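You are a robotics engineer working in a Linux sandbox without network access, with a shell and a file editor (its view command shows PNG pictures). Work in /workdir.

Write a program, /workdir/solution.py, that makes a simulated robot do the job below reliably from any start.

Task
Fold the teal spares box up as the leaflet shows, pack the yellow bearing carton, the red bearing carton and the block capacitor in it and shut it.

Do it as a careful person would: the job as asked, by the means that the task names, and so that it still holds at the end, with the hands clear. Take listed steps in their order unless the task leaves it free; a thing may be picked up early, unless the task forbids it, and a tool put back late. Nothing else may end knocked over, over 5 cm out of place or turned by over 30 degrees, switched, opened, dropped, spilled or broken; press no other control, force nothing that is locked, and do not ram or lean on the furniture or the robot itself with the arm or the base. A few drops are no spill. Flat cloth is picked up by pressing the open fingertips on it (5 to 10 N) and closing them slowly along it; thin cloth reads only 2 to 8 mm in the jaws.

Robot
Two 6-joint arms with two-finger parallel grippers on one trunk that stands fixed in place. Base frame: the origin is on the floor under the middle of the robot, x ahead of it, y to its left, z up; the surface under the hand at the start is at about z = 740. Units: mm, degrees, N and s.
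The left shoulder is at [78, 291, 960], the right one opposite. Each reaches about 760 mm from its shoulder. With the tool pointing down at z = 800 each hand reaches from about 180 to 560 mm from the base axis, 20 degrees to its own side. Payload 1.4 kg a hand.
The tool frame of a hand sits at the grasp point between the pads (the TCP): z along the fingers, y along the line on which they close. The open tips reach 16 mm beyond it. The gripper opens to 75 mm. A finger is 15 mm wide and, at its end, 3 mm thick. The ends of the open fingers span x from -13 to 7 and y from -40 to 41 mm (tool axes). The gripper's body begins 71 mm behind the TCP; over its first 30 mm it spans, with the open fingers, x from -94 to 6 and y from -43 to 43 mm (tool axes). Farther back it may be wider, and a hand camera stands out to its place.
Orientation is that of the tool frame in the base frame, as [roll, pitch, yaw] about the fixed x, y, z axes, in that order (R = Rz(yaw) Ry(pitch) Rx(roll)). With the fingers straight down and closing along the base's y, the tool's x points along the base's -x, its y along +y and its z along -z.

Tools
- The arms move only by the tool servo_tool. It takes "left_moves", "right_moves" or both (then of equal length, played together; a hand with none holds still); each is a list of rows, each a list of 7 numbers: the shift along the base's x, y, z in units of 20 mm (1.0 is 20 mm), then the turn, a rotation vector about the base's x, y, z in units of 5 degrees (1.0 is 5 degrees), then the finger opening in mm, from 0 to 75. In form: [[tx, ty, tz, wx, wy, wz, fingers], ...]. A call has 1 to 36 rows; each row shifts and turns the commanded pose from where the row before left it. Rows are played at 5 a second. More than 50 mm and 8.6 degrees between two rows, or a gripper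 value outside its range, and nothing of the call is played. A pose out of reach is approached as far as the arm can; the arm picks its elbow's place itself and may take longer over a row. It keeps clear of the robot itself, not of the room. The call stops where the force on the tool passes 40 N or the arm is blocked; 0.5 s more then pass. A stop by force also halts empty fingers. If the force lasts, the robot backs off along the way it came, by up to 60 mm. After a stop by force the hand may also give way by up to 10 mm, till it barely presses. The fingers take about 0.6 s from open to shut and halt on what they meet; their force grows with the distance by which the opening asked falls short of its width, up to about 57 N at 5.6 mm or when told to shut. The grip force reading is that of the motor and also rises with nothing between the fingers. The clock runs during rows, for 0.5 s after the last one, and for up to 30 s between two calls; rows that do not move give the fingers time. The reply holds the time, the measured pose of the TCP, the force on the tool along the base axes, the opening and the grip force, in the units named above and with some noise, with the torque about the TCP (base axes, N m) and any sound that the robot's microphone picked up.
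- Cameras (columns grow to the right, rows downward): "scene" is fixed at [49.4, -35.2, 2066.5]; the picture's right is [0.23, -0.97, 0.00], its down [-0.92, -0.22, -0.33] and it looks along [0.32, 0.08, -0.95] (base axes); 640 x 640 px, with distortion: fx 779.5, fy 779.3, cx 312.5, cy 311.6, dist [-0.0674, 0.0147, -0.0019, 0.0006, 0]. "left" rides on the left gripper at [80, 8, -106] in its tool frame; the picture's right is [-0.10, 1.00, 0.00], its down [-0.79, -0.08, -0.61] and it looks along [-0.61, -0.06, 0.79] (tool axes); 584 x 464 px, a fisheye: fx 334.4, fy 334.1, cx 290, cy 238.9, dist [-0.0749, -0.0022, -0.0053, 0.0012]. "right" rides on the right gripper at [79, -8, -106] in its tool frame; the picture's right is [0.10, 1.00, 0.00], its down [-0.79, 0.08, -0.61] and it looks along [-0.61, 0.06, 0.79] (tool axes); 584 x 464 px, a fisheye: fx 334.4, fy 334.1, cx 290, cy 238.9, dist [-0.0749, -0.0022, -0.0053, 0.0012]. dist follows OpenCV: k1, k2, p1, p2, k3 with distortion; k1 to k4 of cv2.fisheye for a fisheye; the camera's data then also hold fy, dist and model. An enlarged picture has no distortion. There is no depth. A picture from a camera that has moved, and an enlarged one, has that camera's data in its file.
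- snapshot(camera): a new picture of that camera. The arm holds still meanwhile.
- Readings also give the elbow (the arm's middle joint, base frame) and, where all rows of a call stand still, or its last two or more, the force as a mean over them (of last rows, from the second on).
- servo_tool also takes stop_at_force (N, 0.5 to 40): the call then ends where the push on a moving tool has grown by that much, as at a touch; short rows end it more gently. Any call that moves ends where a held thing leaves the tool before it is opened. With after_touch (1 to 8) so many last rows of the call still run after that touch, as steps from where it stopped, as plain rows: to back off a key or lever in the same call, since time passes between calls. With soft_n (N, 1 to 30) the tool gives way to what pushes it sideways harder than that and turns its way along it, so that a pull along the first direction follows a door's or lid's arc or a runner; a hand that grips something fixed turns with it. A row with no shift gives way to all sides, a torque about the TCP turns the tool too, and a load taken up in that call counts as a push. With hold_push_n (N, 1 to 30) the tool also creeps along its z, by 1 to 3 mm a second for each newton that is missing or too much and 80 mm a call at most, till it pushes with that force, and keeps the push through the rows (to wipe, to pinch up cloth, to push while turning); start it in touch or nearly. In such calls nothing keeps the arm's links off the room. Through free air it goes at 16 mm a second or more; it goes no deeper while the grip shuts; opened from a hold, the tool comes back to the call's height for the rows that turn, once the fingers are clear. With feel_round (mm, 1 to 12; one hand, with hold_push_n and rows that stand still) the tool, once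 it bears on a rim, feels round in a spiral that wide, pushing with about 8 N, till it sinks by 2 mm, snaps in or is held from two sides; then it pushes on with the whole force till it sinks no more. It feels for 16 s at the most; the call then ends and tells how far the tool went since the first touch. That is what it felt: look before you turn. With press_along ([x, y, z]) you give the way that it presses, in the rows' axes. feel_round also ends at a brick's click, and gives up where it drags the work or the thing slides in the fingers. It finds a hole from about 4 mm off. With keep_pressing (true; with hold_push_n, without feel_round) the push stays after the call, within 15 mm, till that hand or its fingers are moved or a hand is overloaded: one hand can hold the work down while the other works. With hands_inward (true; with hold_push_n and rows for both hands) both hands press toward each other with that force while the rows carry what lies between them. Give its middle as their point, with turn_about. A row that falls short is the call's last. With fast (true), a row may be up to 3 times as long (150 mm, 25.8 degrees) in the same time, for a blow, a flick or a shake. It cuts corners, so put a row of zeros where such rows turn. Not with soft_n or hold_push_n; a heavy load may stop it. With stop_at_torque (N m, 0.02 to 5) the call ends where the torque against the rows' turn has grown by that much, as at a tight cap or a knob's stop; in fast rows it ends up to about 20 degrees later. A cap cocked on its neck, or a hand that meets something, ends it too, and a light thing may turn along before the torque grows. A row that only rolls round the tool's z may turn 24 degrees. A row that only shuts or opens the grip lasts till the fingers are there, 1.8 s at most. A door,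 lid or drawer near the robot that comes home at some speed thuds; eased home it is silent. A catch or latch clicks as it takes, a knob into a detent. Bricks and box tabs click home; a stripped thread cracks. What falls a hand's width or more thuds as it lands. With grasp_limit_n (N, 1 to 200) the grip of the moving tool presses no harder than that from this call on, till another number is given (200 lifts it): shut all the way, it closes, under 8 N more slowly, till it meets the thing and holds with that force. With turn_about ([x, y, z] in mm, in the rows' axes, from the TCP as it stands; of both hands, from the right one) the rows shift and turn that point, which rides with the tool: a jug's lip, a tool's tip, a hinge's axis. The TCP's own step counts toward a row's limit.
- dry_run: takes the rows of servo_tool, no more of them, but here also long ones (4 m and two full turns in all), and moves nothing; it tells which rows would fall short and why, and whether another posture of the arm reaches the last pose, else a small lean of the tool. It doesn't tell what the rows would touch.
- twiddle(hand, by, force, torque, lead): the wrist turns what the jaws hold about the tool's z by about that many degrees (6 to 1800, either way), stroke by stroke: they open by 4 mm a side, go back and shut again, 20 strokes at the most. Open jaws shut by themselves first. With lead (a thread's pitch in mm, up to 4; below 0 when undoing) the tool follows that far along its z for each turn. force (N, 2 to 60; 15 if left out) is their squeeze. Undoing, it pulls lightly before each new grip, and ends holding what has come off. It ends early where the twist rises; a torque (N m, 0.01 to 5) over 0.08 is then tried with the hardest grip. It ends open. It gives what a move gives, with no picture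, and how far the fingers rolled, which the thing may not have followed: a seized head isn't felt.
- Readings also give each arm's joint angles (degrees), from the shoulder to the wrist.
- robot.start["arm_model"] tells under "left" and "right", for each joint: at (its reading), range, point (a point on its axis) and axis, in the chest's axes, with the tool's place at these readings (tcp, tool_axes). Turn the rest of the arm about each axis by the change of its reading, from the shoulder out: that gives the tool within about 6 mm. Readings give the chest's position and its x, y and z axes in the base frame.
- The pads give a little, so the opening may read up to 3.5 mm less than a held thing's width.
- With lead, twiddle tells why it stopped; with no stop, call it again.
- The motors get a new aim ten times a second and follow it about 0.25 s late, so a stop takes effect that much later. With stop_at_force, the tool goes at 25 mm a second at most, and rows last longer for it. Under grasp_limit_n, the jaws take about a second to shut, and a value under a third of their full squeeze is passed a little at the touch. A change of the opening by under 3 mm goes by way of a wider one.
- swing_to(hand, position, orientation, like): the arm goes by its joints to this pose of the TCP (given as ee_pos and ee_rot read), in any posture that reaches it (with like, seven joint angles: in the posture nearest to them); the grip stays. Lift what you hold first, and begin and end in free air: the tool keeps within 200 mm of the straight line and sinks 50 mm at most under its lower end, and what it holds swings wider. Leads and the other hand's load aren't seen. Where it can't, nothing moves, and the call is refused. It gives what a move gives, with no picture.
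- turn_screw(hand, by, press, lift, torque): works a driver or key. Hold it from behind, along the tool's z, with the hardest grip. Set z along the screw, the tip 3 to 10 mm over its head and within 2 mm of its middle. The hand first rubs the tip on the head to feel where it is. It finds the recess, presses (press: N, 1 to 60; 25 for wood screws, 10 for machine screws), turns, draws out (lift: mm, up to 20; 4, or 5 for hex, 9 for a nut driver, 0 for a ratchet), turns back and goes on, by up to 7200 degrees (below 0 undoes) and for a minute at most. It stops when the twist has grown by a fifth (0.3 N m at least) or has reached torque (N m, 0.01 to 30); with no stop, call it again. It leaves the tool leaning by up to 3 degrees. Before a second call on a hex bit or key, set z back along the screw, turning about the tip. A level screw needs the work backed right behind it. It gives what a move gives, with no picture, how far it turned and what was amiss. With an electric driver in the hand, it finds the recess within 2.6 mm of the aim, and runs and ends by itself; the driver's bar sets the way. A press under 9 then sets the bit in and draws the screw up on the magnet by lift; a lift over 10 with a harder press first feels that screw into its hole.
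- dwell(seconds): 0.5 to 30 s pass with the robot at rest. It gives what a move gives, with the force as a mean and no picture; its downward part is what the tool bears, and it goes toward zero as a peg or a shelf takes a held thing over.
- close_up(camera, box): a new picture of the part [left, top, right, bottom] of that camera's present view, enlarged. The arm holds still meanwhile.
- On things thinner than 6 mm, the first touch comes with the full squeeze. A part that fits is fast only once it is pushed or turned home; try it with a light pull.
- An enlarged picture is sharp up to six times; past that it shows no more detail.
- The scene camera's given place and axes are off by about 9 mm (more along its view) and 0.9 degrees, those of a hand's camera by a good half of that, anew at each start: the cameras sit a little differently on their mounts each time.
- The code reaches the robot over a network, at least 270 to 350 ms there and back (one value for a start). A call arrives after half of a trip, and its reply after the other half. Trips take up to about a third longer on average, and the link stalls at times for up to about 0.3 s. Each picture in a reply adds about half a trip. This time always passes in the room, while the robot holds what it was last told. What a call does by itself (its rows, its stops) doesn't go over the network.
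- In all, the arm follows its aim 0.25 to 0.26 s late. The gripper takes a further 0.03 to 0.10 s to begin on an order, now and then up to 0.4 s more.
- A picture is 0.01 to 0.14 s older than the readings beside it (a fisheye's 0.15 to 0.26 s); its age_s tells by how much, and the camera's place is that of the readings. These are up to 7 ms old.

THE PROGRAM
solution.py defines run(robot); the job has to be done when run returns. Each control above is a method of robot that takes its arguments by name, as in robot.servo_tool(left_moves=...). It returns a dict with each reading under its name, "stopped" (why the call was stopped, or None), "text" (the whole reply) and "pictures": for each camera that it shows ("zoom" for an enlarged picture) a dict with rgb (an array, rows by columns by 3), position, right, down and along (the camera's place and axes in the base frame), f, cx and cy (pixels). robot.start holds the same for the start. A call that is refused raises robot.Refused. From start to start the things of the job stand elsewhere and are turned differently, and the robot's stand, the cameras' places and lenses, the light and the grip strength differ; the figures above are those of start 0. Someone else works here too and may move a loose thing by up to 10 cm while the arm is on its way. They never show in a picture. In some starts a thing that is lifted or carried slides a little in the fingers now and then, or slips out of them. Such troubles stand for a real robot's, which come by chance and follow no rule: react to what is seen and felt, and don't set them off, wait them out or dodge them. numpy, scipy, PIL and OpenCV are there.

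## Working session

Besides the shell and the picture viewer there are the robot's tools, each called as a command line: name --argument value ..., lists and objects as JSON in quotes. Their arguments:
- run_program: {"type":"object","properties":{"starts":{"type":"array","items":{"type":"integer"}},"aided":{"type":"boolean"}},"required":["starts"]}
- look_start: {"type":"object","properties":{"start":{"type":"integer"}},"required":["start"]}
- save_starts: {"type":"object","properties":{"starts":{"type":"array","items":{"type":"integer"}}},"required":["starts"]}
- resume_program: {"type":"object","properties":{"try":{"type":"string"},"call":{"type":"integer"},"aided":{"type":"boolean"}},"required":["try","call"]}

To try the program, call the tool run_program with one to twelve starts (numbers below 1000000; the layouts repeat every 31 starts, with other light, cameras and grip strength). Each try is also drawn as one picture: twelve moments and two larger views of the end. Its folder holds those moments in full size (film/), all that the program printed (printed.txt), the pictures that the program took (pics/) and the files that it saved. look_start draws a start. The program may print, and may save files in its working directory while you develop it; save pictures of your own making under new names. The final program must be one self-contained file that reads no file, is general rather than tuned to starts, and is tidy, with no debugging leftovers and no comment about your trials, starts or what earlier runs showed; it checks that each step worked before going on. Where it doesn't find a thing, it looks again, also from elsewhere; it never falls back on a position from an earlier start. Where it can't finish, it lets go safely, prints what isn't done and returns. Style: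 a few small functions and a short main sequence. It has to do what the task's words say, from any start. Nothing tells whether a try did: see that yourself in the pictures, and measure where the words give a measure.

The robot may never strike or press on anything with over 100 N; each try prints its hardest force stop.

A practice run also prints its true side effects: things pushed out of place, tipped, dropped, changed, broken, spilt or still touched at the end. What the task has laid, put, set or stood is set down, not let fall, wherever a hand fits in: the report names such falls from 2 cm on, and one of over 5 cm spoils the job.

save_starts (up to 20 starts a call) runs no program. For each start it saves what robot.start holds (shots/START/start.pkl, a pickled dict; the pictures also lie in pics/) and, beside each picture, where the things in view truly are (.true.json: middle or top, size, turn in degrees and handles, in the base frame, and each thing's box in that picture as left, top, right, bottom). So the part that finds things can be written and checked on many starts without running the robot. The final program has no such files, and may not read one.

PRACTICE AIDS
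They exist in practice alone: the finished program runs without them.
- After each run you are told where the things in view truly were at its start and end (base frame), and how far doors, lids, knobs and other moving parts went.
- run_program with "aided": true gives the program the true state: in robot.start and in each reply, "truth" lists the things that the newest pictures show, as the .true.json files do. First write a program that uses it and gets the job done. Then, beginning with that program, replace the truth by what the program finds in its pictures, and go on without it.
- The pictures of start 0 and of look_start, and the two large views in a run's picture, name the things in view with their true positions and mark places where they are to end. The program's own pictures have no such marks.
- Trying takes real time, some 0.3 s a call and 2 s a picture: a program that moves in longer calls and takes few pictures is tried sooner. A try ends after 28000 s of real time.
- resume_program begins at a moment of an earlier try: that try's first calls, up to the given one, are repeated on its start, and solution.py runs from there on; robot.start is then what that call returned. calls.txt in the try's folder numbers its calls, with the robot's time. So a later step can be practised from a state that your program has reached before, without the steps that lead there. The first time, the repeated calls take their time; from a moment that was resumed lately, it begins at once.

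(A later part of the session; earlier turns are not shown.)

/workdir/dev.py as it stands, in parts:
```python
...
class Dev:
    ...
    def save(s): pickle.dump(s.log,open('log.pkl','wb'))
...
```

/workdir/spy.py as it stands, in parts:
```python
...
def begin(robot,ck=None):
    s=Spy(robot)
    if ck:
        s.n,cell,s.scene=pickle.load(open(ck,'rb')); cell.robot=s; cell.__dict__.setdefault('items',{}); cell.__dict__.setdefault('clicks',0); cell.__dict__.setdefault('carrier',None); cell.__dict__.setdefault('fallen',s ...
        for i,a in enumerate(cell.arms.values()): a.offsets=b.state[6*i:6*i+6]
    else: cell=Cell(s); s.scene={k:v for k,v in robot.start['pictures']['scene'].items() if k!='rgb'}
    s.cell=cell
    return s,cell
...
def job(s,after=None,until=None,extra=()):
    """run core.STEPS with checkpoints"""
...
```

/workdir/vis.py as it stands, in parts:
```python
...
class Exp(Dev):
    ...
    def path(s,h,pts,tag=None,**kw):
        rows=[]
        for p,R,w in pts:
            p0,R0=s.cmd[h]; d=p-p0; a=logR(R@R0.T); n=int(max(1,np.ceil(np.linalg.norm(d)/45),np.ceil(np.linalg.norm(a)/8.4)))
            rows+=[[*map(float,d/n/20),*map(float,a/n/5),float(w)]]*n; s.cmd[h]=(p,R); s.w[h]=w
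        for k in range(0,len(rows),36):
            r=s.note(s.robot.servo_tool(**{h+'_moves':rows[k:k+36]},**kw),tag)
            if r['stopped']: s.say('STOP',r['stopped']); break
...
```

View /workdir/runs/072_start1043/film.png

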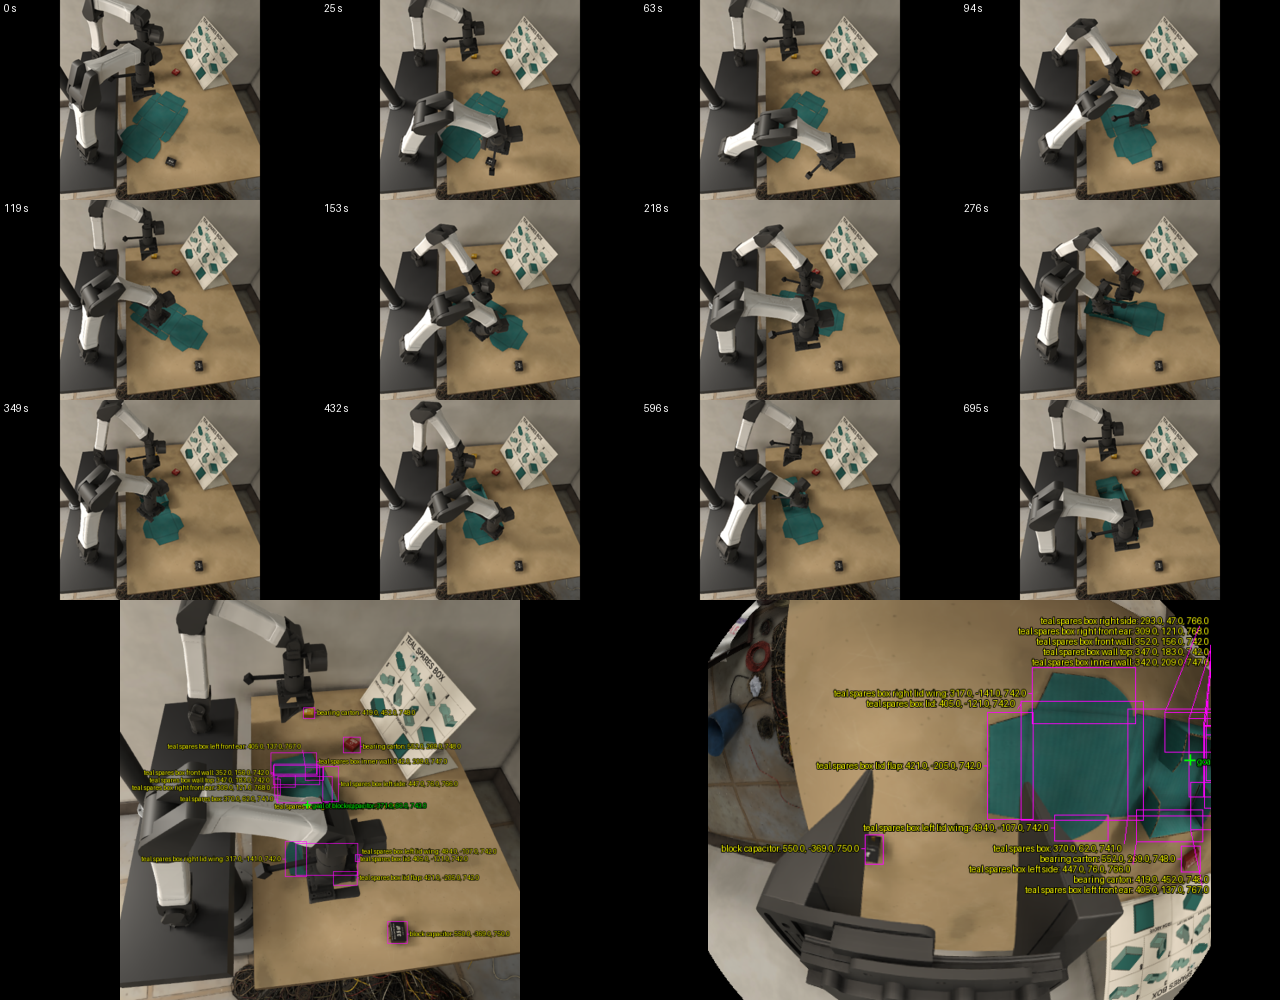

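```bash
cd /workdir; cat dev_res.py; cat spy.py; sed -n 190,226p runs/072_start1043/calls.txt | tr '\n' ';'; python3 - <<'E'
from PIL import Image,ImageDraw
n='226_left 235_left 238_left 246_right 249_left 275_left 277_right 280_left 306_left 311_left 337_left 367_left'.split()
W=Image.new('RGB',(4*438,3*348))
for i,k in enumerate(n):
    im=Image.open(f'runs/072_start1043/pics/{k}.png').resize((438,348)); ImageDraw.Draw(im).text((5,5),k,fill='yellow'); W.paste(im,(i%4*438,i//4*348))
W.save('tmp/b.png')
E
```

```text
import sys; sys.path.insert(0,'/workdir')
from spy import *
def run(robot):
    s,c=begin(robot,f'/workdir/runs/042_start{start_no()}/ck_block_capacitor.pkl')
    for n,a in zip(STRIP,(89,85,94)): c.box.expect_angle(n,a,2)
    real=core.tuck_flap; k=[0]
    def failing(back,front,ajar):
        k[0]+=1
        if k[0]==1:
            back.move([back.finger(0,on_lid(90,72,70,-3),30,0,(-1,-3))],wait=10)
            raise Trouble('induced')
        real(back,front,ajar)
    core.tuck_flap=failing
    job(s,after='block_capacitor')
"""dev harness: logs, checkpoints"""
import sys,os,re,pickle,time,copy; sys.path.insert(0,'/workdir')
import numpy as np
from core import *
import core
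np.set_printoptions(precision=1,suppress=True,linewidth=220)
def start_no(): return int(re.search(r'start(\d+)',os.getcwd()).group(1))
def short(n): return ''.join(w[0] for w in n.split()) if ' ' in n else n
def f(a,p=1): return '['+' '.join(f'{x:.{p}f}' for x in a)+']'
class Spy:
    def __init__(s,robot,n=0):
        s.r=robot; s.variant=0; s.leaf=[]; s.start=robot.start; s.n=n; s.out=open('out.txt','w'); s.last=robot.start; s.looks=[]; s.moves=[]; s.truth={}; s.t=0; s.cell=None; s.Refused=robot.Refused; s.note(robot.start)
    def __getattr__(s,k):
        fn=getattr(s.r,k)
        def call(**kw):
            r=fn(**kw); s.n+=1; s.last=r; s.t=r.get('time',s.t)
            s.note(r)
            return r
        return call
    def note(s,r):
        for t in r.get('truth',[]): s.truth[t['name']+str(t.get('size',[''])[0] if 'carton' in t['name'] else '')]=t
        t=s.truth.get('box leaflet')
        if t and (not s.leaf or s.leaf[-1][1:]!=(*t['centre'][:2],t['yaw'])): s.leaf.append((s.n,*t['centre'][:2],t['yaw']))
    def item(s,name):
        t=[t for t in s.truth.values() if t.get('size',[0])[0]==ITEMS[name].size[0]]
        return f(np.r_[t[0]['centre'],t[0]['yaw']%180,t[0]['tilt']],0) if t else '-'
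    def ang(s):
        o=''
        for t in s.last.get('truth',[]):
            if t['name']=='teal spares box': o=f"box({t['centre'][0]:.0f},{t['centre'][1]:.0f},{t['centre'][2]-741:.0f},{wrap(t['yaw']+90):.0f},t{t['tilt']}) "+o
            if 'now' in t and abs(t['now'])>1.5: o+=f"{short(t['name'][16:])}={t['now']:.0f} "
        return o
    def say(s,*a): print(f'{s.n} {s.t:.0f}s',*[f(x) if isinstance(x,np.ndarray) else f'{x:.1f}' if isinstance(x,float) else x for x in a],file=s.out,flush=True)
    def played(s,cell,routes,done):
        o=''; B=np.linalg.inv(cell.box.frame)
        for h in routes:
            a=cell.arms[h]; p=(B@a.pose)[:3,3]; o+=f" {h[0]}{f(p,0)}"+(f" e{f(p-(B@a.way.pose)[:3,3],0)}" if done else '')+f" w{a.width:.0f}"+(f" F{f(B[:3,:3]@a.way.push[:3],0)}" if a.way.push.any() else '')
            if done: s.moves.append((s.n,h,a.joints,a.wanted,a.slack.copy(),0,a.way.push,a.adrift,s.last[h+'_ft_force']))
        snd=[l for l in s.last['text'].splitlines() if re.search('sound|click|thud|short|heard|snap|micro',l,re.I)]
        s.say('  .'+o,s.ang(),(s.last['stopped'] or '')[:150],' '.join(snd)[:200])
    def looking(s,cell,hand,view):
        a=cell.arms[hand]; s.looks.append(dict(n=s.n,hand=hand,state=cell.box.state.copy(),cover=cell.box.cover.copy(),mount=a.mount,lens=a.lens,truth=copy.deepcopy(s.truth),likely=list(cell.box.guesses),pic={k:(cv2.imencode('.png',v)[1] if k=='rgb' else v) for k,v in view.picture.items()}))
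    def looked(s,cell,hand):
        b=cell.box; s.looks[-1]['after']=b.state.copy(); s.say('look',hand[0],b.last[0],b.last[1],str(b.last[2]).replace(',',''),f(b.shape[:3]),'off',f(cell.arms[hand].offsets),' '.join(f'{short(n)}={b.angle(n):.0f}' for n in NAMES[1:] if abs(b.angle(n))>2))
    def film(s,r=190,p=(0,0,20)):
        sc=s.scene; q=carry(s.cell.box.frame,p); c=project(sc,camera_pose(sc),q); k=r*sc['f']/np.linalg.norm(q-sc['position'])
        s.close_up(camera='scene',box=[int(x) for x in np.clip([c[0]-k,c[1]-k,c[0]+k,c[1]+k],0,639)]); s.say('film')
    def check(s,name):
        c=s.cell; r=c.robot; c.robot=None; pickle.dump((s.n,c,s.scene),open(f'ck_{name}.pkl','wb')); c.robot=r; s.say('=====',name); s.dump()
    def dump(s): pickle.dump((s.looks,s.moves),open('log.pkl','wb'))
def begin(robot,ck=None):
    s=Spy(robot)
    if ck:
        s.n,cell,s.scene=pickle.load(open(ck,'rb')); cell.robot=s; cell.__dict__.setdefault('items',{}); cell.__dict__.setdefault('clicks',0); cell.__dict__.setdefault('carrier',None); cell.__dict__.setdefault('fallen',set()); cell.items={k:np.r_[v,0][:4] for k,v in cell.items.items()}; b=cell.box; b.shape=b.state[12:]
        for i,a in enumerate(cell.arms.values()): a.offsets=b.state[6*i:6*i+6]
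    else: cell=Cell(s); s.scene={k:v for k,v in robot.start['pictures']['scene'].items() if k!='rgb'}
    s.cell=cell
    return s,cell
def steps(s,seq,after=None,tries=1):
    import traceback
    names=[n for n,_ in seq]; bad=0
    for n,fn in seq[names.index(after)+1 if after else 0:]:
        try: fn()
        except Trouble as e:
            s.say('TROUBLE',e); bad+=1
            try: s.film(); withdraw(s.cell)
            except Trouble as e: s.say('TROUBLE2',e); break
            if bad>tries: break
        except Exception: s.say('EXC',traceback.format_exc()[-700:]); break
        s.check(n)
    s.dump()
def job(s,after=None,until=None,extra=()):
    """run core.STEPS with checkpoints"""
    import traceback
    seq=[(n.replace(' ','_').split('_bearing')[0],fn,n) for _,fn,n in STEPS]; names=[q[0] for q in seq]
    for key,fn,n in seq[names.index(after)+1 if after else 0:names.index(until)+1 if until else None]:
        s.cell.box.guesses+=likely_angles(n)
        try: fn(s.cell,n)
        except (Trouble,Stuck) as e: s.say('GAVE UP',key,e); break
        except Exception: s.say('EXC',traceback.format_exc()[-900:]); break
        s.check(key)
    else: s.say('ALL DONE')
    if not until:
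        s.say('leaflet',*s.leaf)
        with recovering(s.cell): withdraw(s.cell); s.cell.travel(**HOMES)
    s.dump()
190 440.7 s servo_tool;191 445.2 s servo_tool;192 450.1 s servo_tool;193 452.4 s servo_tool;194 454.8 s servo_tool;195 455.1 s snapshot;196 458.6 s servo_tool;197 458.9 s snapshot;198 460.9 s servo_tool;199 463.2 s servo_tool;200 464.3 s servo_tool;201 466.3 s servo_tool;202 470.6 s servo_tool;203 474.1 s servo_tool;204 477.6 s servo_tool;205 478.0 s snapshot;206 480.1 s servo_tool;207 482.5 s servo_tool;208 482.9 s snapshot;209 484.9 s servo_tool;210 486.8 s servo_tool;211 488.4 s servo_tool;212 490.7 s servo_tool;213 492.4 s servo_tool;214 493.7 s servo_tool;215 495.1 s servo_tool;216 496.3 s servo_tool;217 498.1 s servo_tool;218 499.9 s servo_tool;219 501.8 s servo_tool;220 503.6 s servo_tool;221 505.4 s servo_tool;222 507.2 s servo_tool;223 509.1 s servo_tool;224 510.9 s servo_tool;225 512.8 s servo_tool;226 514.7 s servo_tool;
```

View /workdir/tmp/b.png

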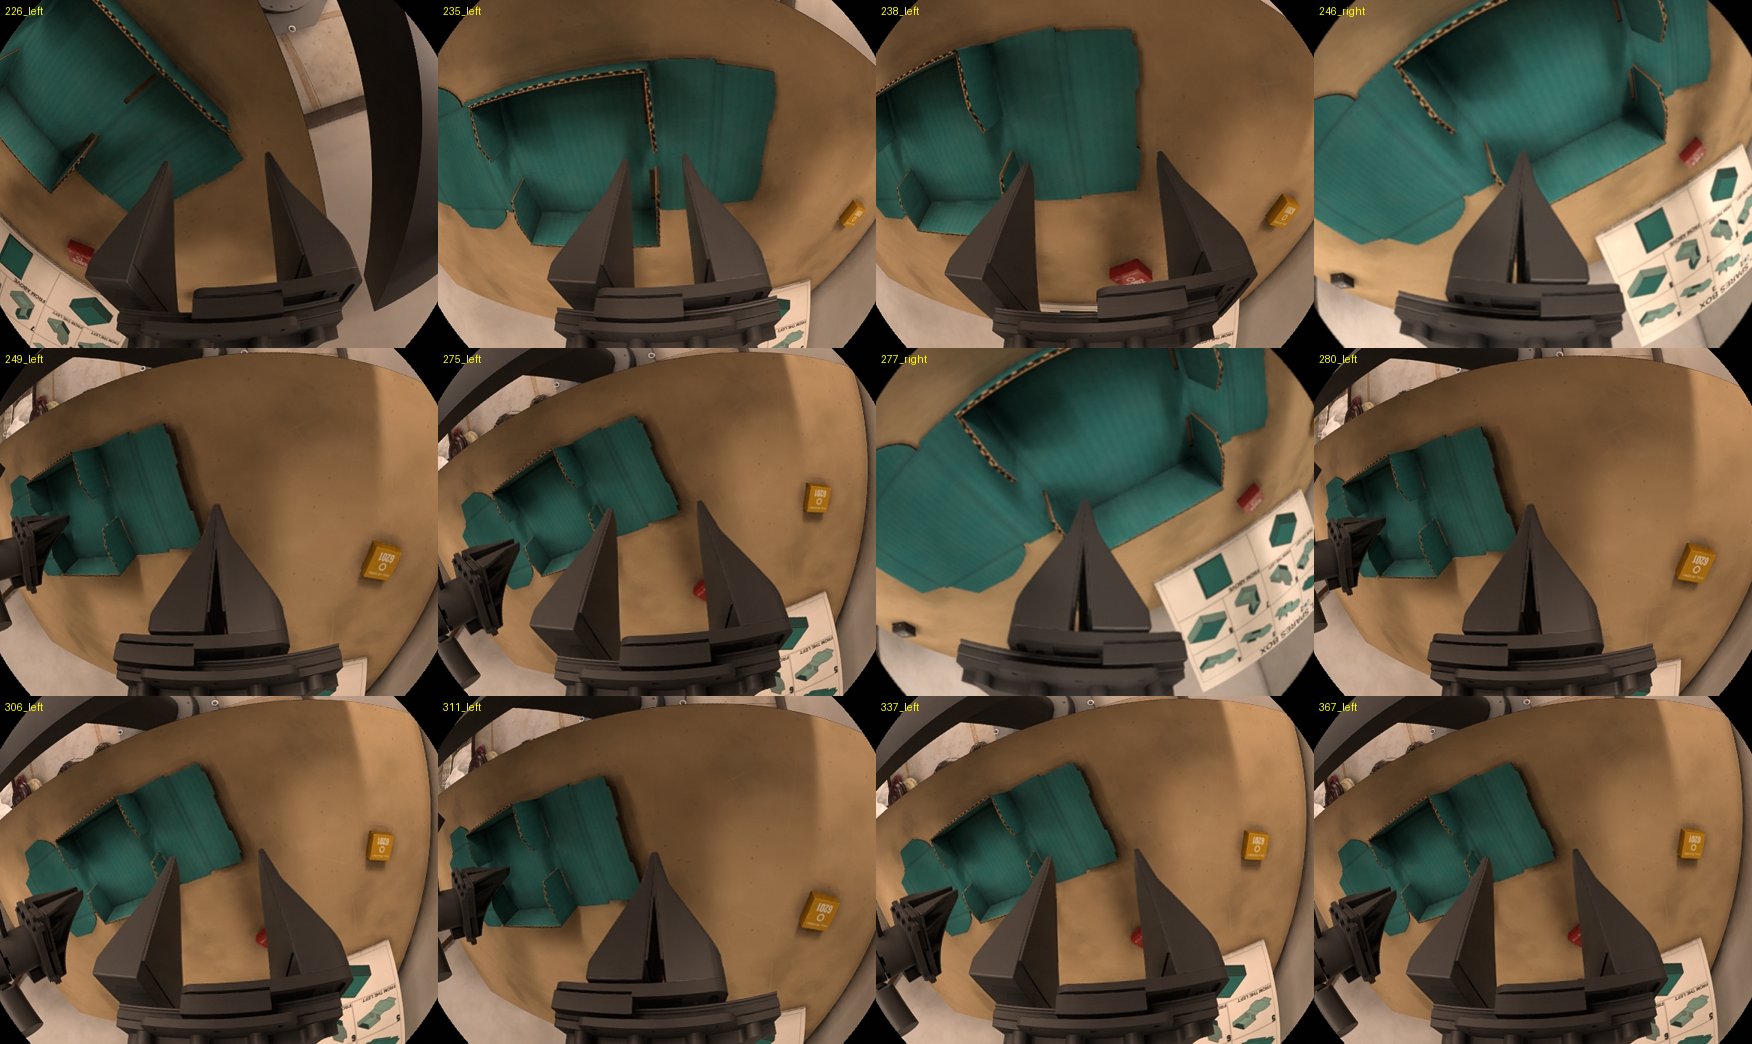

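View /workdir/tmp/va.png

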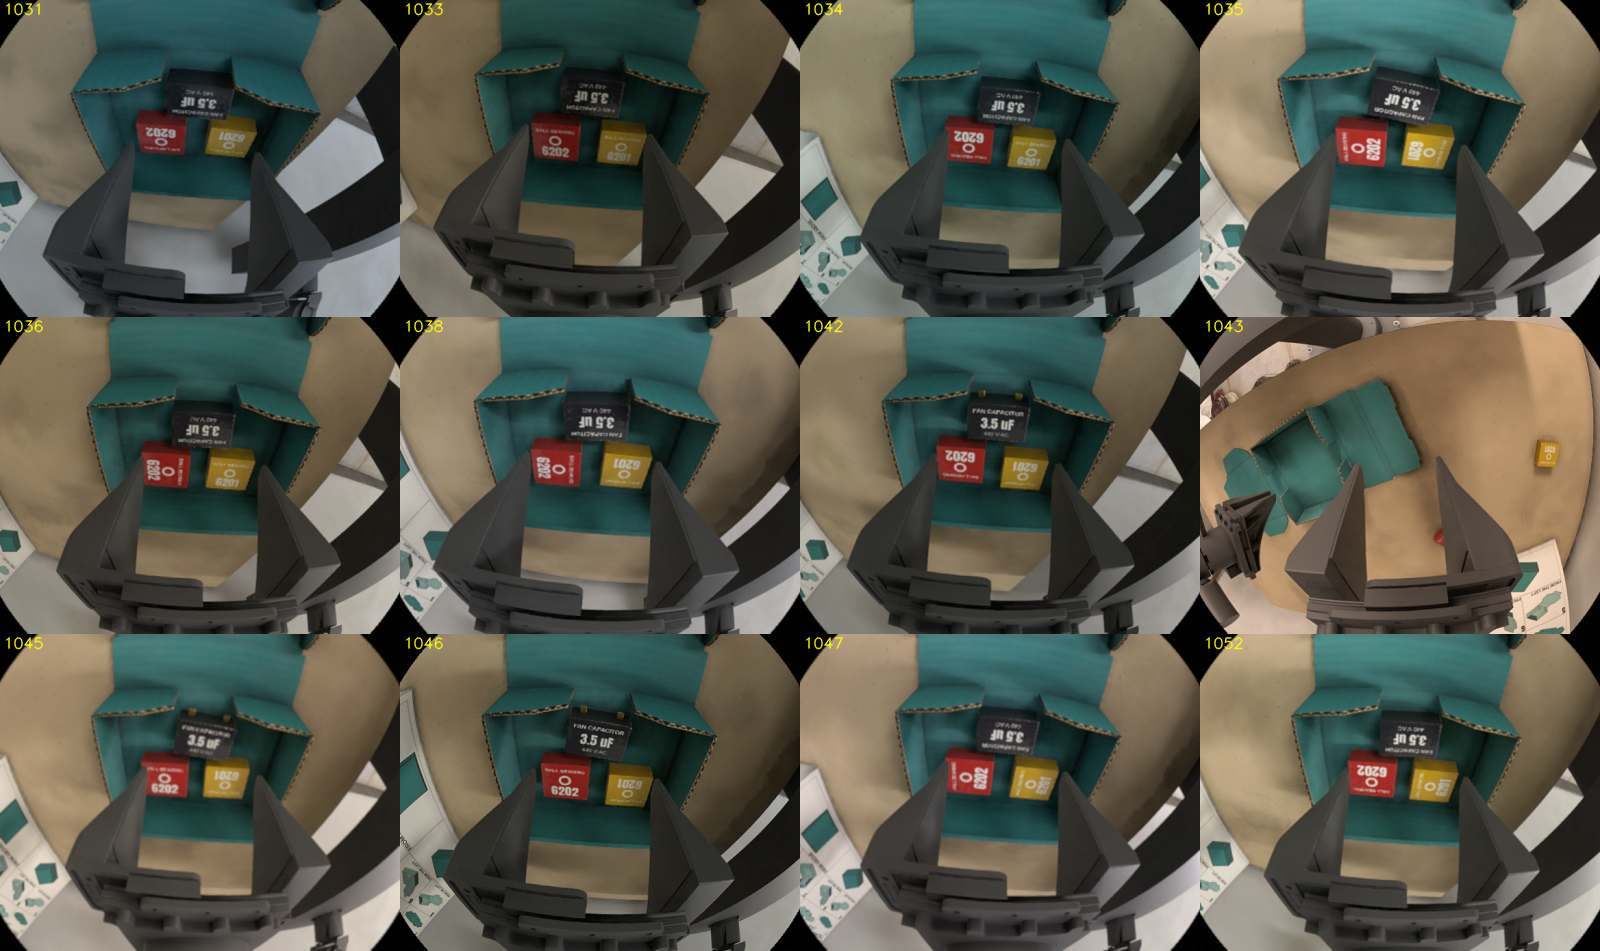

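View /workdir/tmp/vb.png

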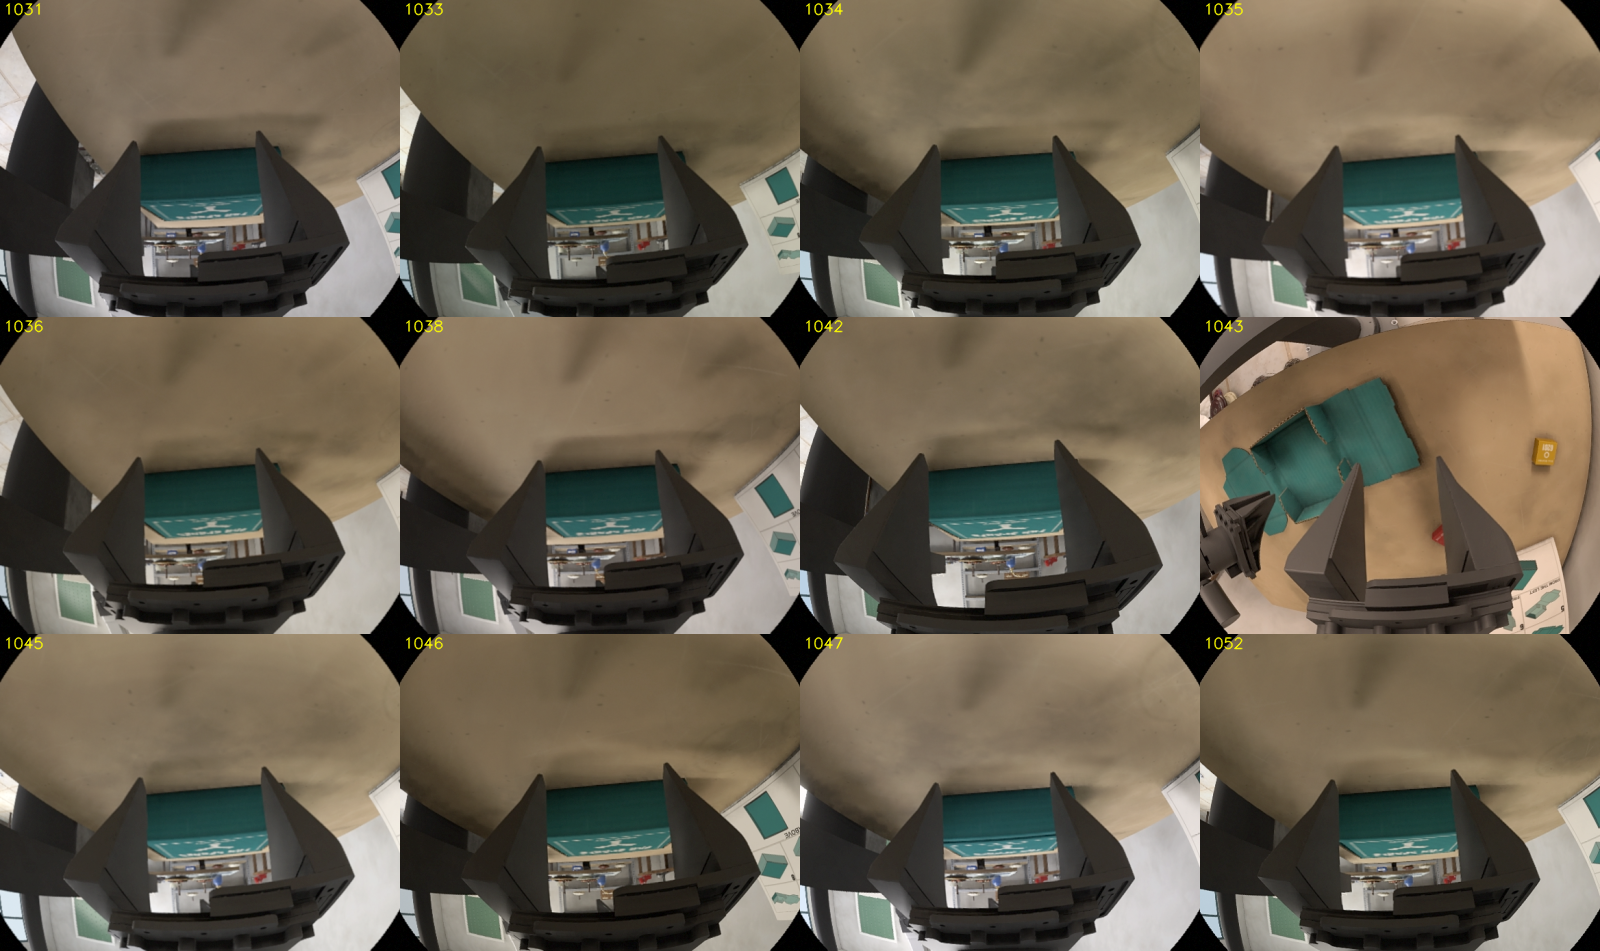

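```bash
cd /workdir; nproc; cat > dev_fw.py <<'E'
import sys; sys.path.insert(0,'/workdir')
from spy import *
def run(robot):
    s,c=begin(robot)
    job(s,until='right_front_ear')
    real=core.persist
    core.persist=lambda cell,a,ch,tries=1: real(cell,a,ch,tries)
    job(s,after='right_front_ear',until='front_wall')
E
./build.py; cp dev_fw.py solution.py; sed -n 1,140p src/a_base.py | grep -n "class Arm" ; grep -n "class Arm" -A75 src/a_base.py
```

```text
2
159:class Arm:
160-    """One soft arm: what it reads, what it was told and how both differ from the truth."""
161-
162-    def __init__(self, name, start):
163-        self.name = name
164-        self.offsets = np.zeros(6)
165-        self.slack = np.zeros(6)
166-        self.read(start)
167-        self.lens = np.linalg.inv(self.read_pose) @ camera_pose(start["pictures"][name])
168-        self.mount = np.eye(4)
169-        self.restart()
170-
171-    def read(self, reply):
172-        angles = Rotation.from_euler("xyz", reply[self.name + "_ee_rot"], degrees=True)
173-        tcp = shift(reply[self.name + "_ee_pos"]) @ turn(angles.as_rotvec(degrees=True))
174-        self.read_pose = tcp @ np.linalg.inv(TCP)
175-        self.joints = solve(self.name, self.read_pose)
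176-        self.width = np.clip(reply[self.name + "_width"], 0, OPEN)
177-
178-    def restart(self):
179-        """After a stop the robot commands about the pose that it measured."""
180-        self.command = self.read_pose @ TCP
181-        self.wanted, self.flex = self.joints, 0.0
182-        self.way = Way(self.pose, self.width)
183-        self.adrift = True
184-
185-    @property
186-    def pose(self):
187-        return chain(self.name, self.joints + self.offsets - self.flex)[6]
188-
189-    def rows(self, way):
190-        """The rows that take the hand to a way point and make it push with its force."""
191-        joints = solve(self.name, way.pose, 17)
192-        wanted = joints - self.offsets
193-        self.slack = np.clip(self.slack + (wanted - self.wanted) / 0.3, -1, 1)
194-        deflection = give(self.name, joints, way.push)
195-        deep = chain(self.name, joints + deflection)[6] @ TCP
196-        excess = max(np.linalg.norm((deep - way.pose @ TCP)[:3, 3]) / 108, np.linalg.norm(turn_between(way.pose, deep)) / 18, 1)
197-        command = chain(self.name, wanted + FRICTION * self.slack + deflection / excess)[6] @ TCP
198-        step = np.r_[(command - self.command)[:3, 3] / 20, turn_between(self.command, command) / 5]
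199-        count = int(max(np.linalg.norm(step[:3]) / 2.45, np.linalg.norm(step[3:]) / 1.7)) + 1
200-        self.command, self.wanted, self.way, self.flex = command, wanted, way, FLEX * deflection / excess
201-        return [[*map(float, step / count), float(way.width)]] * count
202-
203-
204-def steps_between(first, second, step):
205-    """How many rows it takes between two way points, at step mm a row and with a gentle change of force."""
206-    return int(max(np.linalg.norm((second.pose - first.pose)[:3, 3]) / step,
207-                   np.linalg.norm(turn_between(first.pose, second.pose)) / 7,
208-                   np.linalg.norm((second.push - first.push)[:3]) / 5) - 1e-6) + 1
209-
210-
211-def between(first, second, count):
212-    return [Way(blend(first.pose, second.pose, share), second.width, first.push + share * (second.push - first.push))
213-            for share in np.arange(1, count + 1) / count]
214-
215-
216-def line(first, second, step):
217-    return between(first, second, steps_between(first, second, step))
218-
219-
220-# ---------------------------------------------------------------- cameras
221-
222-def camera_pose(picture):
223-    pose = shift(picture["position"])
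224-    axes = np.stack([picture["right"], picture["down"], picture["along"]], 1)
225-    pose[:3, :3] = Rotation.from_matrix(axes).as_matrix()
226-    return pose
227-
228-
229-def project(picture, eye, points):
230-    """The pixels of points, for a camera at the pose eye."""
231-    x, y, z = np.moveaxis((points - eye[:3, 3]) @ eye[:3, :3], -1, 0)
232-    if picture.get("model") == "fisheye":
233-        radius = np.hypot(x, y) + 1e-9
234-        angle = np.minimum(np.arctan2(radius, z), 1.3)
```

run_program --starts '[1043]' --aided true

```text
start 1043: the program ran to its end; ended at 529 s after 231 calls; force stops 0; side effects: none; picture: runs/073_start1043/film.png
truly, at the start (base frame, mm): teal spares box middle [403.0, -59.0, 741.0], turned 139.0 degrees; bearing carton middle [419.0, 452.0, 748.0], turned -101.0 degrees; teal spares box inside top [402.0, -60.0, 743.0], turned 139.0 degrees; bearing carton middle [552.0, 269.0, 748.0], turned 132.0 degrees; block capacitor middle [418.0, -336.0, 750.0], turned 151.0 degrees; teal spares box right back ear middle [264.0, -65.0, 741.0], turned to 0.0 degrees (shut 90.0, open 0.0); teal spares box right side middle [327.0, 7.0, 741.0], turned to -0.0 degrees (shut 90.0, open 0.0); teal spares box back wall middle [340.0, -131.0, 741.0], turned to -0.0 degrees (shut 90.0, open 0.0); teal spares box right lid wing middle [211.0, -143.0, 741.0], turned to 0.0 degrees (shut 90.0, open 0.0); teal spares box right front ear middle [391.0, 80.0, 741.0], turned to -0.0 degrees (shut 90.0, open 0.0); teal spares box lid middle [281.0, -200.0, 741.0], turned to 0.0 degrees (shut 90.0, open 0.0); teal spares box left back ear middle [416.0, -197.0, 741.0], turned to 0.0 degrees (shut 90.0, open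 0.0); teal spares box front wall middle [465.0, 13.0, 741.0], turned to -0.0 degrees (shut 90.0, open 0.0); teal spares box lid flap middle [224.0, -265.0, 741.0], turned to 0.0 degrees (shut 90.0, open 0.0); teal spares box left lid wing middle [347.0, -261.0, 741.0], turned to 0.0 degrees (shut 90.0, open 0.0); teal spares box left side middle [479.0, -125.0, 741.0], turned to -0.0 degrees (shut 90.0, open 0.0)
truly, at the end (base frame, mm): teal spares box middle [369.0, 56.0, 741.0], turned -170.0 degrees; bearing carton middle [419.0, 452.0, 748.0], turned -101.0 degrees; teal spares box inside top [369.0, 55.0, 743.0], turned -170.0 degrees; bearing carton middle [552.0, 269.0, 748.0], turned 132.0 degrees; block capacitor middle [551.0, -368.0, 750.0], turned 81.0 degrees; teal spares box wall top middle [357.0, 124.0, 790.0], turned to 89.8 degrees (shut 90.0, open 0.0); teal spares box inner wall middle [358.0, 120.0, 766.0], turned to 89.4 degrees (shut 90.0, open 0.0); teal spares box front wall middle [356.0, 127.0, 766.0], turned to 89.4 degrees (shut 90.0, open 0.0); teal spares box right back ear middle [332.0, -20.0, 766.0], turned to 87.9 degrees (shut 90.0, open 0.0); teal spares box left back ear middle [429.0, -3.0, 766.0], turned to 87.9 degrees (shut 90.0, open 0.0); teal spares box right front ear middle [310.0, 116.0, 766.0], turned to 89.6 degrees (shut 90.0, open 0.0); teal spares box left front ear middle [404.0, 132.0, 766.0], turned to 89.6 degrees (shut 90.0, open 0.0); teal spares box back wall middle [385.0, -38.0, 742.0], turned to 0.1 degrees (shut 90.0, open 0.0); teal spares box right side middle [293.0, 43.0, 766.0], turned to 89.7 degrees (shut 90.0, open 0.0); teal spares box left side middle [444.0, 69.0, 766.0], turned to 89.7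 degrees (shut 90.0, open 0.0); teal spares box lid middle [400.0, -127.0, 742.0], turned to -0.1 degrees (shut 90.0, open 0.0)
truly, parts that move: teal spares box right back ear turns from 90 (shut) to 0 (open) degrees: 0 at the start, -16.4 to 155 on the way, 87.9 at the end; teal spares box right side turns from 90 (shut) to 0 (open) degrees: -0 at the start, -0 to 142.9 on the way, 89.7 at the end; teal spares box back wall turns from 90 (shut) to 0 (open) degrees: -0 at the start, -2.3 to 1.4 on the way, 0.1 at the end; teal spares box right lid wing turns from 90 (shut) to 0 (open) degrees: 0 at the start, 0 to 0.5 on the way, 0.4 at the end; teal spares box right front ear turns from 90 (shut) to 0 (open) degrees: -0 at the start, -19.1 to 155.5 on the way, 89.6 at the end; teal spares box lid turns from 90 (shut) to 0 (open) degrees: 0 at the start, -0.3 to 1.7 on the way, -0.1 at the end; teal spares box left back ear turns from 90 (shut) to 0 (open) degrees: 0 at the start, -24.2 to 154.1 on the way, 87.9 at the end; teal spares box front wall turns from 90 (shut) to 0 (open) degrees: -0 at the start, -1.8 to 90.6 on the way, 89.4 at the end
```

```bash
cd /workdir; cp tmp/solution_071.py solution.py; sed -n '/===== right_front_ear/,$p' runs/073_start1043/out.txt | sed 's/rs=[0-9]* //; s/ls=[0-9]* //; s/[lr][fb]e=[0-9]* //g' | cut -c1-200
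```

```text
190 450s ===== right_front_ear
190 450s ALL DONE
191 454s   . l[-142 -2 63] e[-0 -2 2] w74 r[324 -82 146] e[-0 2 1] w75 box(365,58,1,-79,t0)   
192 454s look l 143 0.0 [1] [364.3 44.7 -81.3] off [-2.2 0.4 -1.3 -0.4 -0.1 0.4] rbe=88
193 457s   . l[-142 -1 12] e[-0 -1 2] w74 box(365,58,1,-79,t0)   
194 459s   . l[-141 -1 2] e[-0 -1 1] w74 F[0 0 -18] box(365,58,0,-79,t0)   
194 459s    felt [-0.8 0.1 1.1] [-0.2 0.0 0.0]
195 460s   . l[-142 -0 3] e[-0 0 0] w74 F[0 0 -18] box(365,58,0,-79,t0)   
196 462s   . l[-139 -1 2] e[-0 -0 -0] w67 F[1 -0 -18] box(365,59,1,-79,t0)   
197 466s   . l[-135 -5 23] e[-3 -4 2] w56 F[6 -0 -25] box(365,59,1,-79,t0) iw=32 wt=14   
198 469s   . l[-136 0 61] e[1 0 1] w75 box(366,54,1,-79,t0) iw=10   
199 472s   . l[-182 -1 65] e[1 -1 2] w0 r[39 1 65] e[-1 1 0] w0 box(366,54,1,-79,t0) iw=10   
200 472s look r 182 0.0 [12] [365.6 44.8 -80.9] off [-2.4 -0.3 0.7 3.5 -0.1 -2.7] iw=13 rbe=88
201 475s   . r[38 1 12] e[-2 1 -0] w0 box(366,54,1,-79,t0) iw=10   
202 478s   . r[37 -2 5] e[-3 -2 2] w0 F[0 0 -22] box(366,54,0,-79,t0) iw=10   
203 478s look l 177 0.1 [4] [365.9 43.0 -81.0] off [-2.1 0.4 -1.6 -0.4 -0.3 0.4] iw=12 rbe=88
204 480s   . l[-183 -1 13] e[0 -1 2] w0 r[35 1 6] e[-4 0 3] w0 F[0 0 -22] box(366,54,0,-79,t0) iw=10   
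205 482s   . l[-183 -1 3] e[-0 -1 1] w0 F[0 0 -2] r[35 0 6] e[-4 0 3] w0 F[0 0 -22] box(366,54,0,-79,t0) iw=10   
206 484s   . l[-172 -1 4] e[3 -1 1] w0 F[4 -0 -1] r[34 -2 5] e[-4 -2 2] w0 F[-2 0 -22] box(366,54,0,-79,t0) iw=10   
207 485s   . l[-166 -1 27] e[2 -1 4] w0 F[4 -0 1] r[34 -0 6] e[-5 -0 3] w0 F[-2 0 -22] box(366,54,0,-79,t0) iw=19 wt=7 fw=6   
207 485s    sweep 12 15 1.0
208 487s   . l[-155 -1 47] e[2 -1 2] w0 F[3 -0 1] r[35 -2 4] e[-4 -2 2] w0 F[-2 0 -22] box(366,54,0,-79,t0) iw=24 wt=11 fw=15   
208 487s    sweep 27 29 0.9
209 489s   . l[-139 -2 67] e[3 -2 5] w0 F[2 -0 1] r[34 -1 6] e[-5 -1 3] w0 F[-1 0 -22] box(366,54,0,-79,t0) iw=24 wt=11 fw=29   
209 489s    sweep 41 46 0.8
210 491s   . l[-126 -1 79] e[1 -1 6] w18 F[2 -0 1] r[34 -1 5] e[-4 -1 2] w0 F[-1 0 -22] box(366,54,0,-79,t0) iw=25 wt=12 fw=46   
210 491s    sweep 58 60 0.8
211 492s   . l[-107 -2 82] e[2 -2 7] w34 F[2 -0 1] r[34 -1 5] e[-4 -1 2] w0 F[-1 0 -22] box(366,54,0,-79,t0) iw=24 wt=11 fw=64   
211 492s    sweep 72 73 0.8
212 494s   . l[-87 -2 77] e[3 -2 5] w45 F[2 -0 0] r[34 -1 5] e[-4 -1 2] w0 F[-1 0 -22] box(366,54,0,-79,t0) iw=20 wt=8 fw=85   
212 494s    sweep 85 86 0.8
213 496s   . l[-74 -1 70] e[7 -1 3] w45 F[5 -0 -4] r[33 -0 6] e[-5 -0 3] w0 F[-3 0 -22] box(366,54,0,-79,t0) iw=28 wt=15 fw=91   
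213 496s    sweep 32 41 1.0
214 497s   . l[-65 -0 61] e[4 -0 -0] w45 F[4 -0 -7] r[34 -1 5] e[-4 -1 3] w0 F[-2 0 -22] box(366,54,0,-79,t0) wt=35 iw=31 fw=91   
214 497s    sweep 59 66 0.8
215 498s   . l[-61 -0 51] e[-1 -0 -0] w45 F[0 -0 -6] r[34 -1 5] e[-4 -1 3] w0 F[-0 0 -22] box(366,54,0,-79,t0) wt=56 iw=31 fw=91   
215 498s    sweep 84 83 0.8
216 500s   . l[-60 -1 43] e[-4 -1 -1] w43 F[-1 0 -6] r[35 0 6] e[-4 0 3] w0 F[1 -0 -22] box(366,54,0,-79,t0) wt=76 iw=31 fw=91   
216 500s    sweep 101 103 0.8
217 502s   . l[-64 -1 38] e[-7 -1 2] w40 F[-3 0 -4] r[35 0 5] e[-3 0 3] w0 F[1 -0 -22] box(366,54,0,-79,t0) wt=96 iw=31 fw=88   
217 502s    sweep 121 124 0.8
218 504s   . l[-64 -0 36] e[-3 -0 8] w35 F[-4 0 -3] r[35 1 6] e[-3 1 3] w0 F[2 -0 -22] box(366,54,0,-79,t0) wt=97 iw=39 fw=88   
218 504s    sweep 142 130 0.8
219 505s   . l[-69 -1 33] e[-5 -1 6] w35 F[-5 0 -3] r[35 1 6] e[-3 1 3] w0 F[3 -0 -22] box(366,54,0,-79,t0) wt=98 fw=88 iw=53   
219 505s    sweep 148 150 1.0
220 507s   . l[-65 -0 23] e[2 -0 -2] w30 F[-3 0 -5] r[35 0 5] e[-3 0 3] w0 F[2 -0 -22] box(366,54,0,-79,t0) iw=62 fw=89 wt=97   
221 509s   . l[-69 -2 24] e[1 -2 1] w13 F[0 0 -4] r[34 -0 5] e[-5 -0 3] w0 F[0 0 -22] box(366,54,0,-79,t0) iw=111 fw=90 wt=69   
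222 511s   . l[-70 -0 27] e[3 -0 4] w16 F[0 0 -9] r[33 0 6] e[-5 0 3] w0 F[0 0 -22] box(367,55,2,-79,t1) iw=101 fw=90 wt=80   heard: click, click
223 513s   . l[-70 3 22] e[0 3 -2] w14 F[0 0 -6] r[33 1 6] e[-6 1 3] w0 F[0 0 -22] box(368,55,0,-80,t0) iw=100 fw=90 wt=80   
224 514s   . l[-70 3 22] e[1 3 -2] w14 r[33 1 6] e[-6 1 3] w0 F[0 0 -22] box(368,55,0,-80,t0) iw=100 fw=90 wt=80   
225 517s   . l[-69 -2 67] e[-0 -2 2] w36 r[33 1 6] e[-6 1 3] w0 F[0 0 -22] box(368,55,0,-80,t0) wt=80 iw=99 fw=90   
226 519s   . l[-66 -1 62] e[-0 -1 2] w0 r[33 1 6] e[-6 1 3] w0 F[0 0 -22] box(368,56,0,-80,t0) wt=80 iw=99 fw=90   
227 521s   . l[-65 -0 54] e[0 -0 3] w0 F[0 0 -6] r[33 1 6] e[-6 1 3] w0 F[0 0 -22] box(368,56,0,-80,t0) wt=80 iw=99 fw=90   
228 523s   . l[-64 -0 54] e[1 -0 3] w0 F[0 0 -18] r[33 1 6] e[-6 1 3] w0 F[0 0 -22] box(368,56,0,-80,t0) wt=90 iw=90 fw=90   
229 526s   . l[-66 -1 84] e[-0 -1 3] w0 r[33 1 6] e[-6 1 3] w0 F[0 0 -22] box(368,56,0,-80,t0) wt=90 iw=89 fw=89   
230 529s   . r[32 4 66] e[-1 3 1] w0 box(369,56,0,-80,t0) wt=90 iw=89 fw=89   
231 529s look l 92 1.5 [31] [368.1 42.6 -82.3] off [-2.3 0.6 -1.6 -0.4 -0.1 0.1] fw=88 wt=85 iw=94 rbe=88
231 529s ===== front_wall
231 529s ALL DONE
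```

```bash
cd /workdir; cmp solution.py runs/072_start1052/solution.py && cmp solution.py runs/071_start1023/solution.py && echo "solution.py = tested version"; python3 -m py_compile solution.py && echo compiles; grep -n "#dbg\|open(\|pickle\|truth\|sys.path" solution.py; grep -n "^import\|^from" solution.py; cat tmp/events.py; python3 tmp/events.py 072; for d in runs/072_*; do echo $d $(cat $d/printed.txt | cut -c1-60); done
```

```text
solution.py = tested version
compiles
160:    """One soft arm: what it reads, what it was told and how both differ from the truth."""
7:from collections import namedtuple
8:from contextlib import contextmanager, suppress
9:from itertools import product
11:import cv2
12:import numpy as np
13:from scipy.ndimage import map_coordinates
14:from scipy.optimize import least_squares
15:from scipy.spatial.transform import Rotation
import glob,cv2,numpy as np,os,re,sys
out=[]
for d in sorted(glob.glob(f'/workdir/runs/{sys.argv[1]}_*')):
    s=''.join({'servo_tool':'m','snapshot':'p','dwell':'d','close_up':'p','swing_to':'W'}[l.split()[3]] for l in open(d+'/calls.txt') if len(l.split())>3 and l[0].isdigit())
    f=[x for x in sorted(glob.glob(d+'/pics/*.png')) if not os.path.basename(x).startswith('000')]
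    assert len(f)==s.count('p'),(len(f),s.count('p'))
    for m in re.finditer(sys.argv[2] if sys.argv[2:] else '(?<=[mp])WW|(?<=dp)m{5}(?=dp)',s):
        i=s[:m.start()].count('p'); row=[]
        for x in f[i-1:i+3]:
            im=cv2.resize((255*(cv2.imread(x)/255.)**.75).astype('u1'),(234,186)); cv2.putText(im,d[-4:]+' '+os.path.basename(x)[:5]+' '+m[0],(3,14),0,.5,(0,255,255)); row.append(im)
        out.append(np.hstack(row))
out+=[0*out[0]]*(len(out)%2); cv2.imwrite('/workdir/tmp/a.png',np.vstack([np.hstack(out[i:i+2]) for i in range(0,len(out),2)]))
runs/072_start1031
runs/072_start1033
runs/072_start1034
runs/072_start1035
runs/072_start1036
runs/072_start1038
runs/072_start1042
runs/072_start1043 Stopped, as a panel would not bend far enough. Not done: fol
runs/072_start1045
runs/072_start1046
runs/072_start1047
runs/072_start1052Traceback (most recent call last):
  File "/workdir/tmp/events.py", line 12, in <module>
    out+=[0*out[0]]*(len(out)%2); cv2.imwrite('/workdir/tmp/a.png',np.vstack([np.hstack(out[i:i+2]) for i in range(0,len(out),2)]))
                                                                   ~~~~~~~~~^^^^^^^^^^^^^^^^^^^^^^^^^^^^^^^^^^^^^^^^^^^^^^^^^^^^^^
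    return _nx.concatenate(arrs, 0, dtype=dtype, casting=casting)
           ~~~~~~~~~~~~~~~^^^^^^^^^^^^^^^^^^^^^^^^^^^^^^^^^^^^^^^
ValueError: all the input array dimensions except for the concatenation axis must match exactly, but along dimension 1, the array at index 0 has size 1872 and the array at index 2 has size 1170
```

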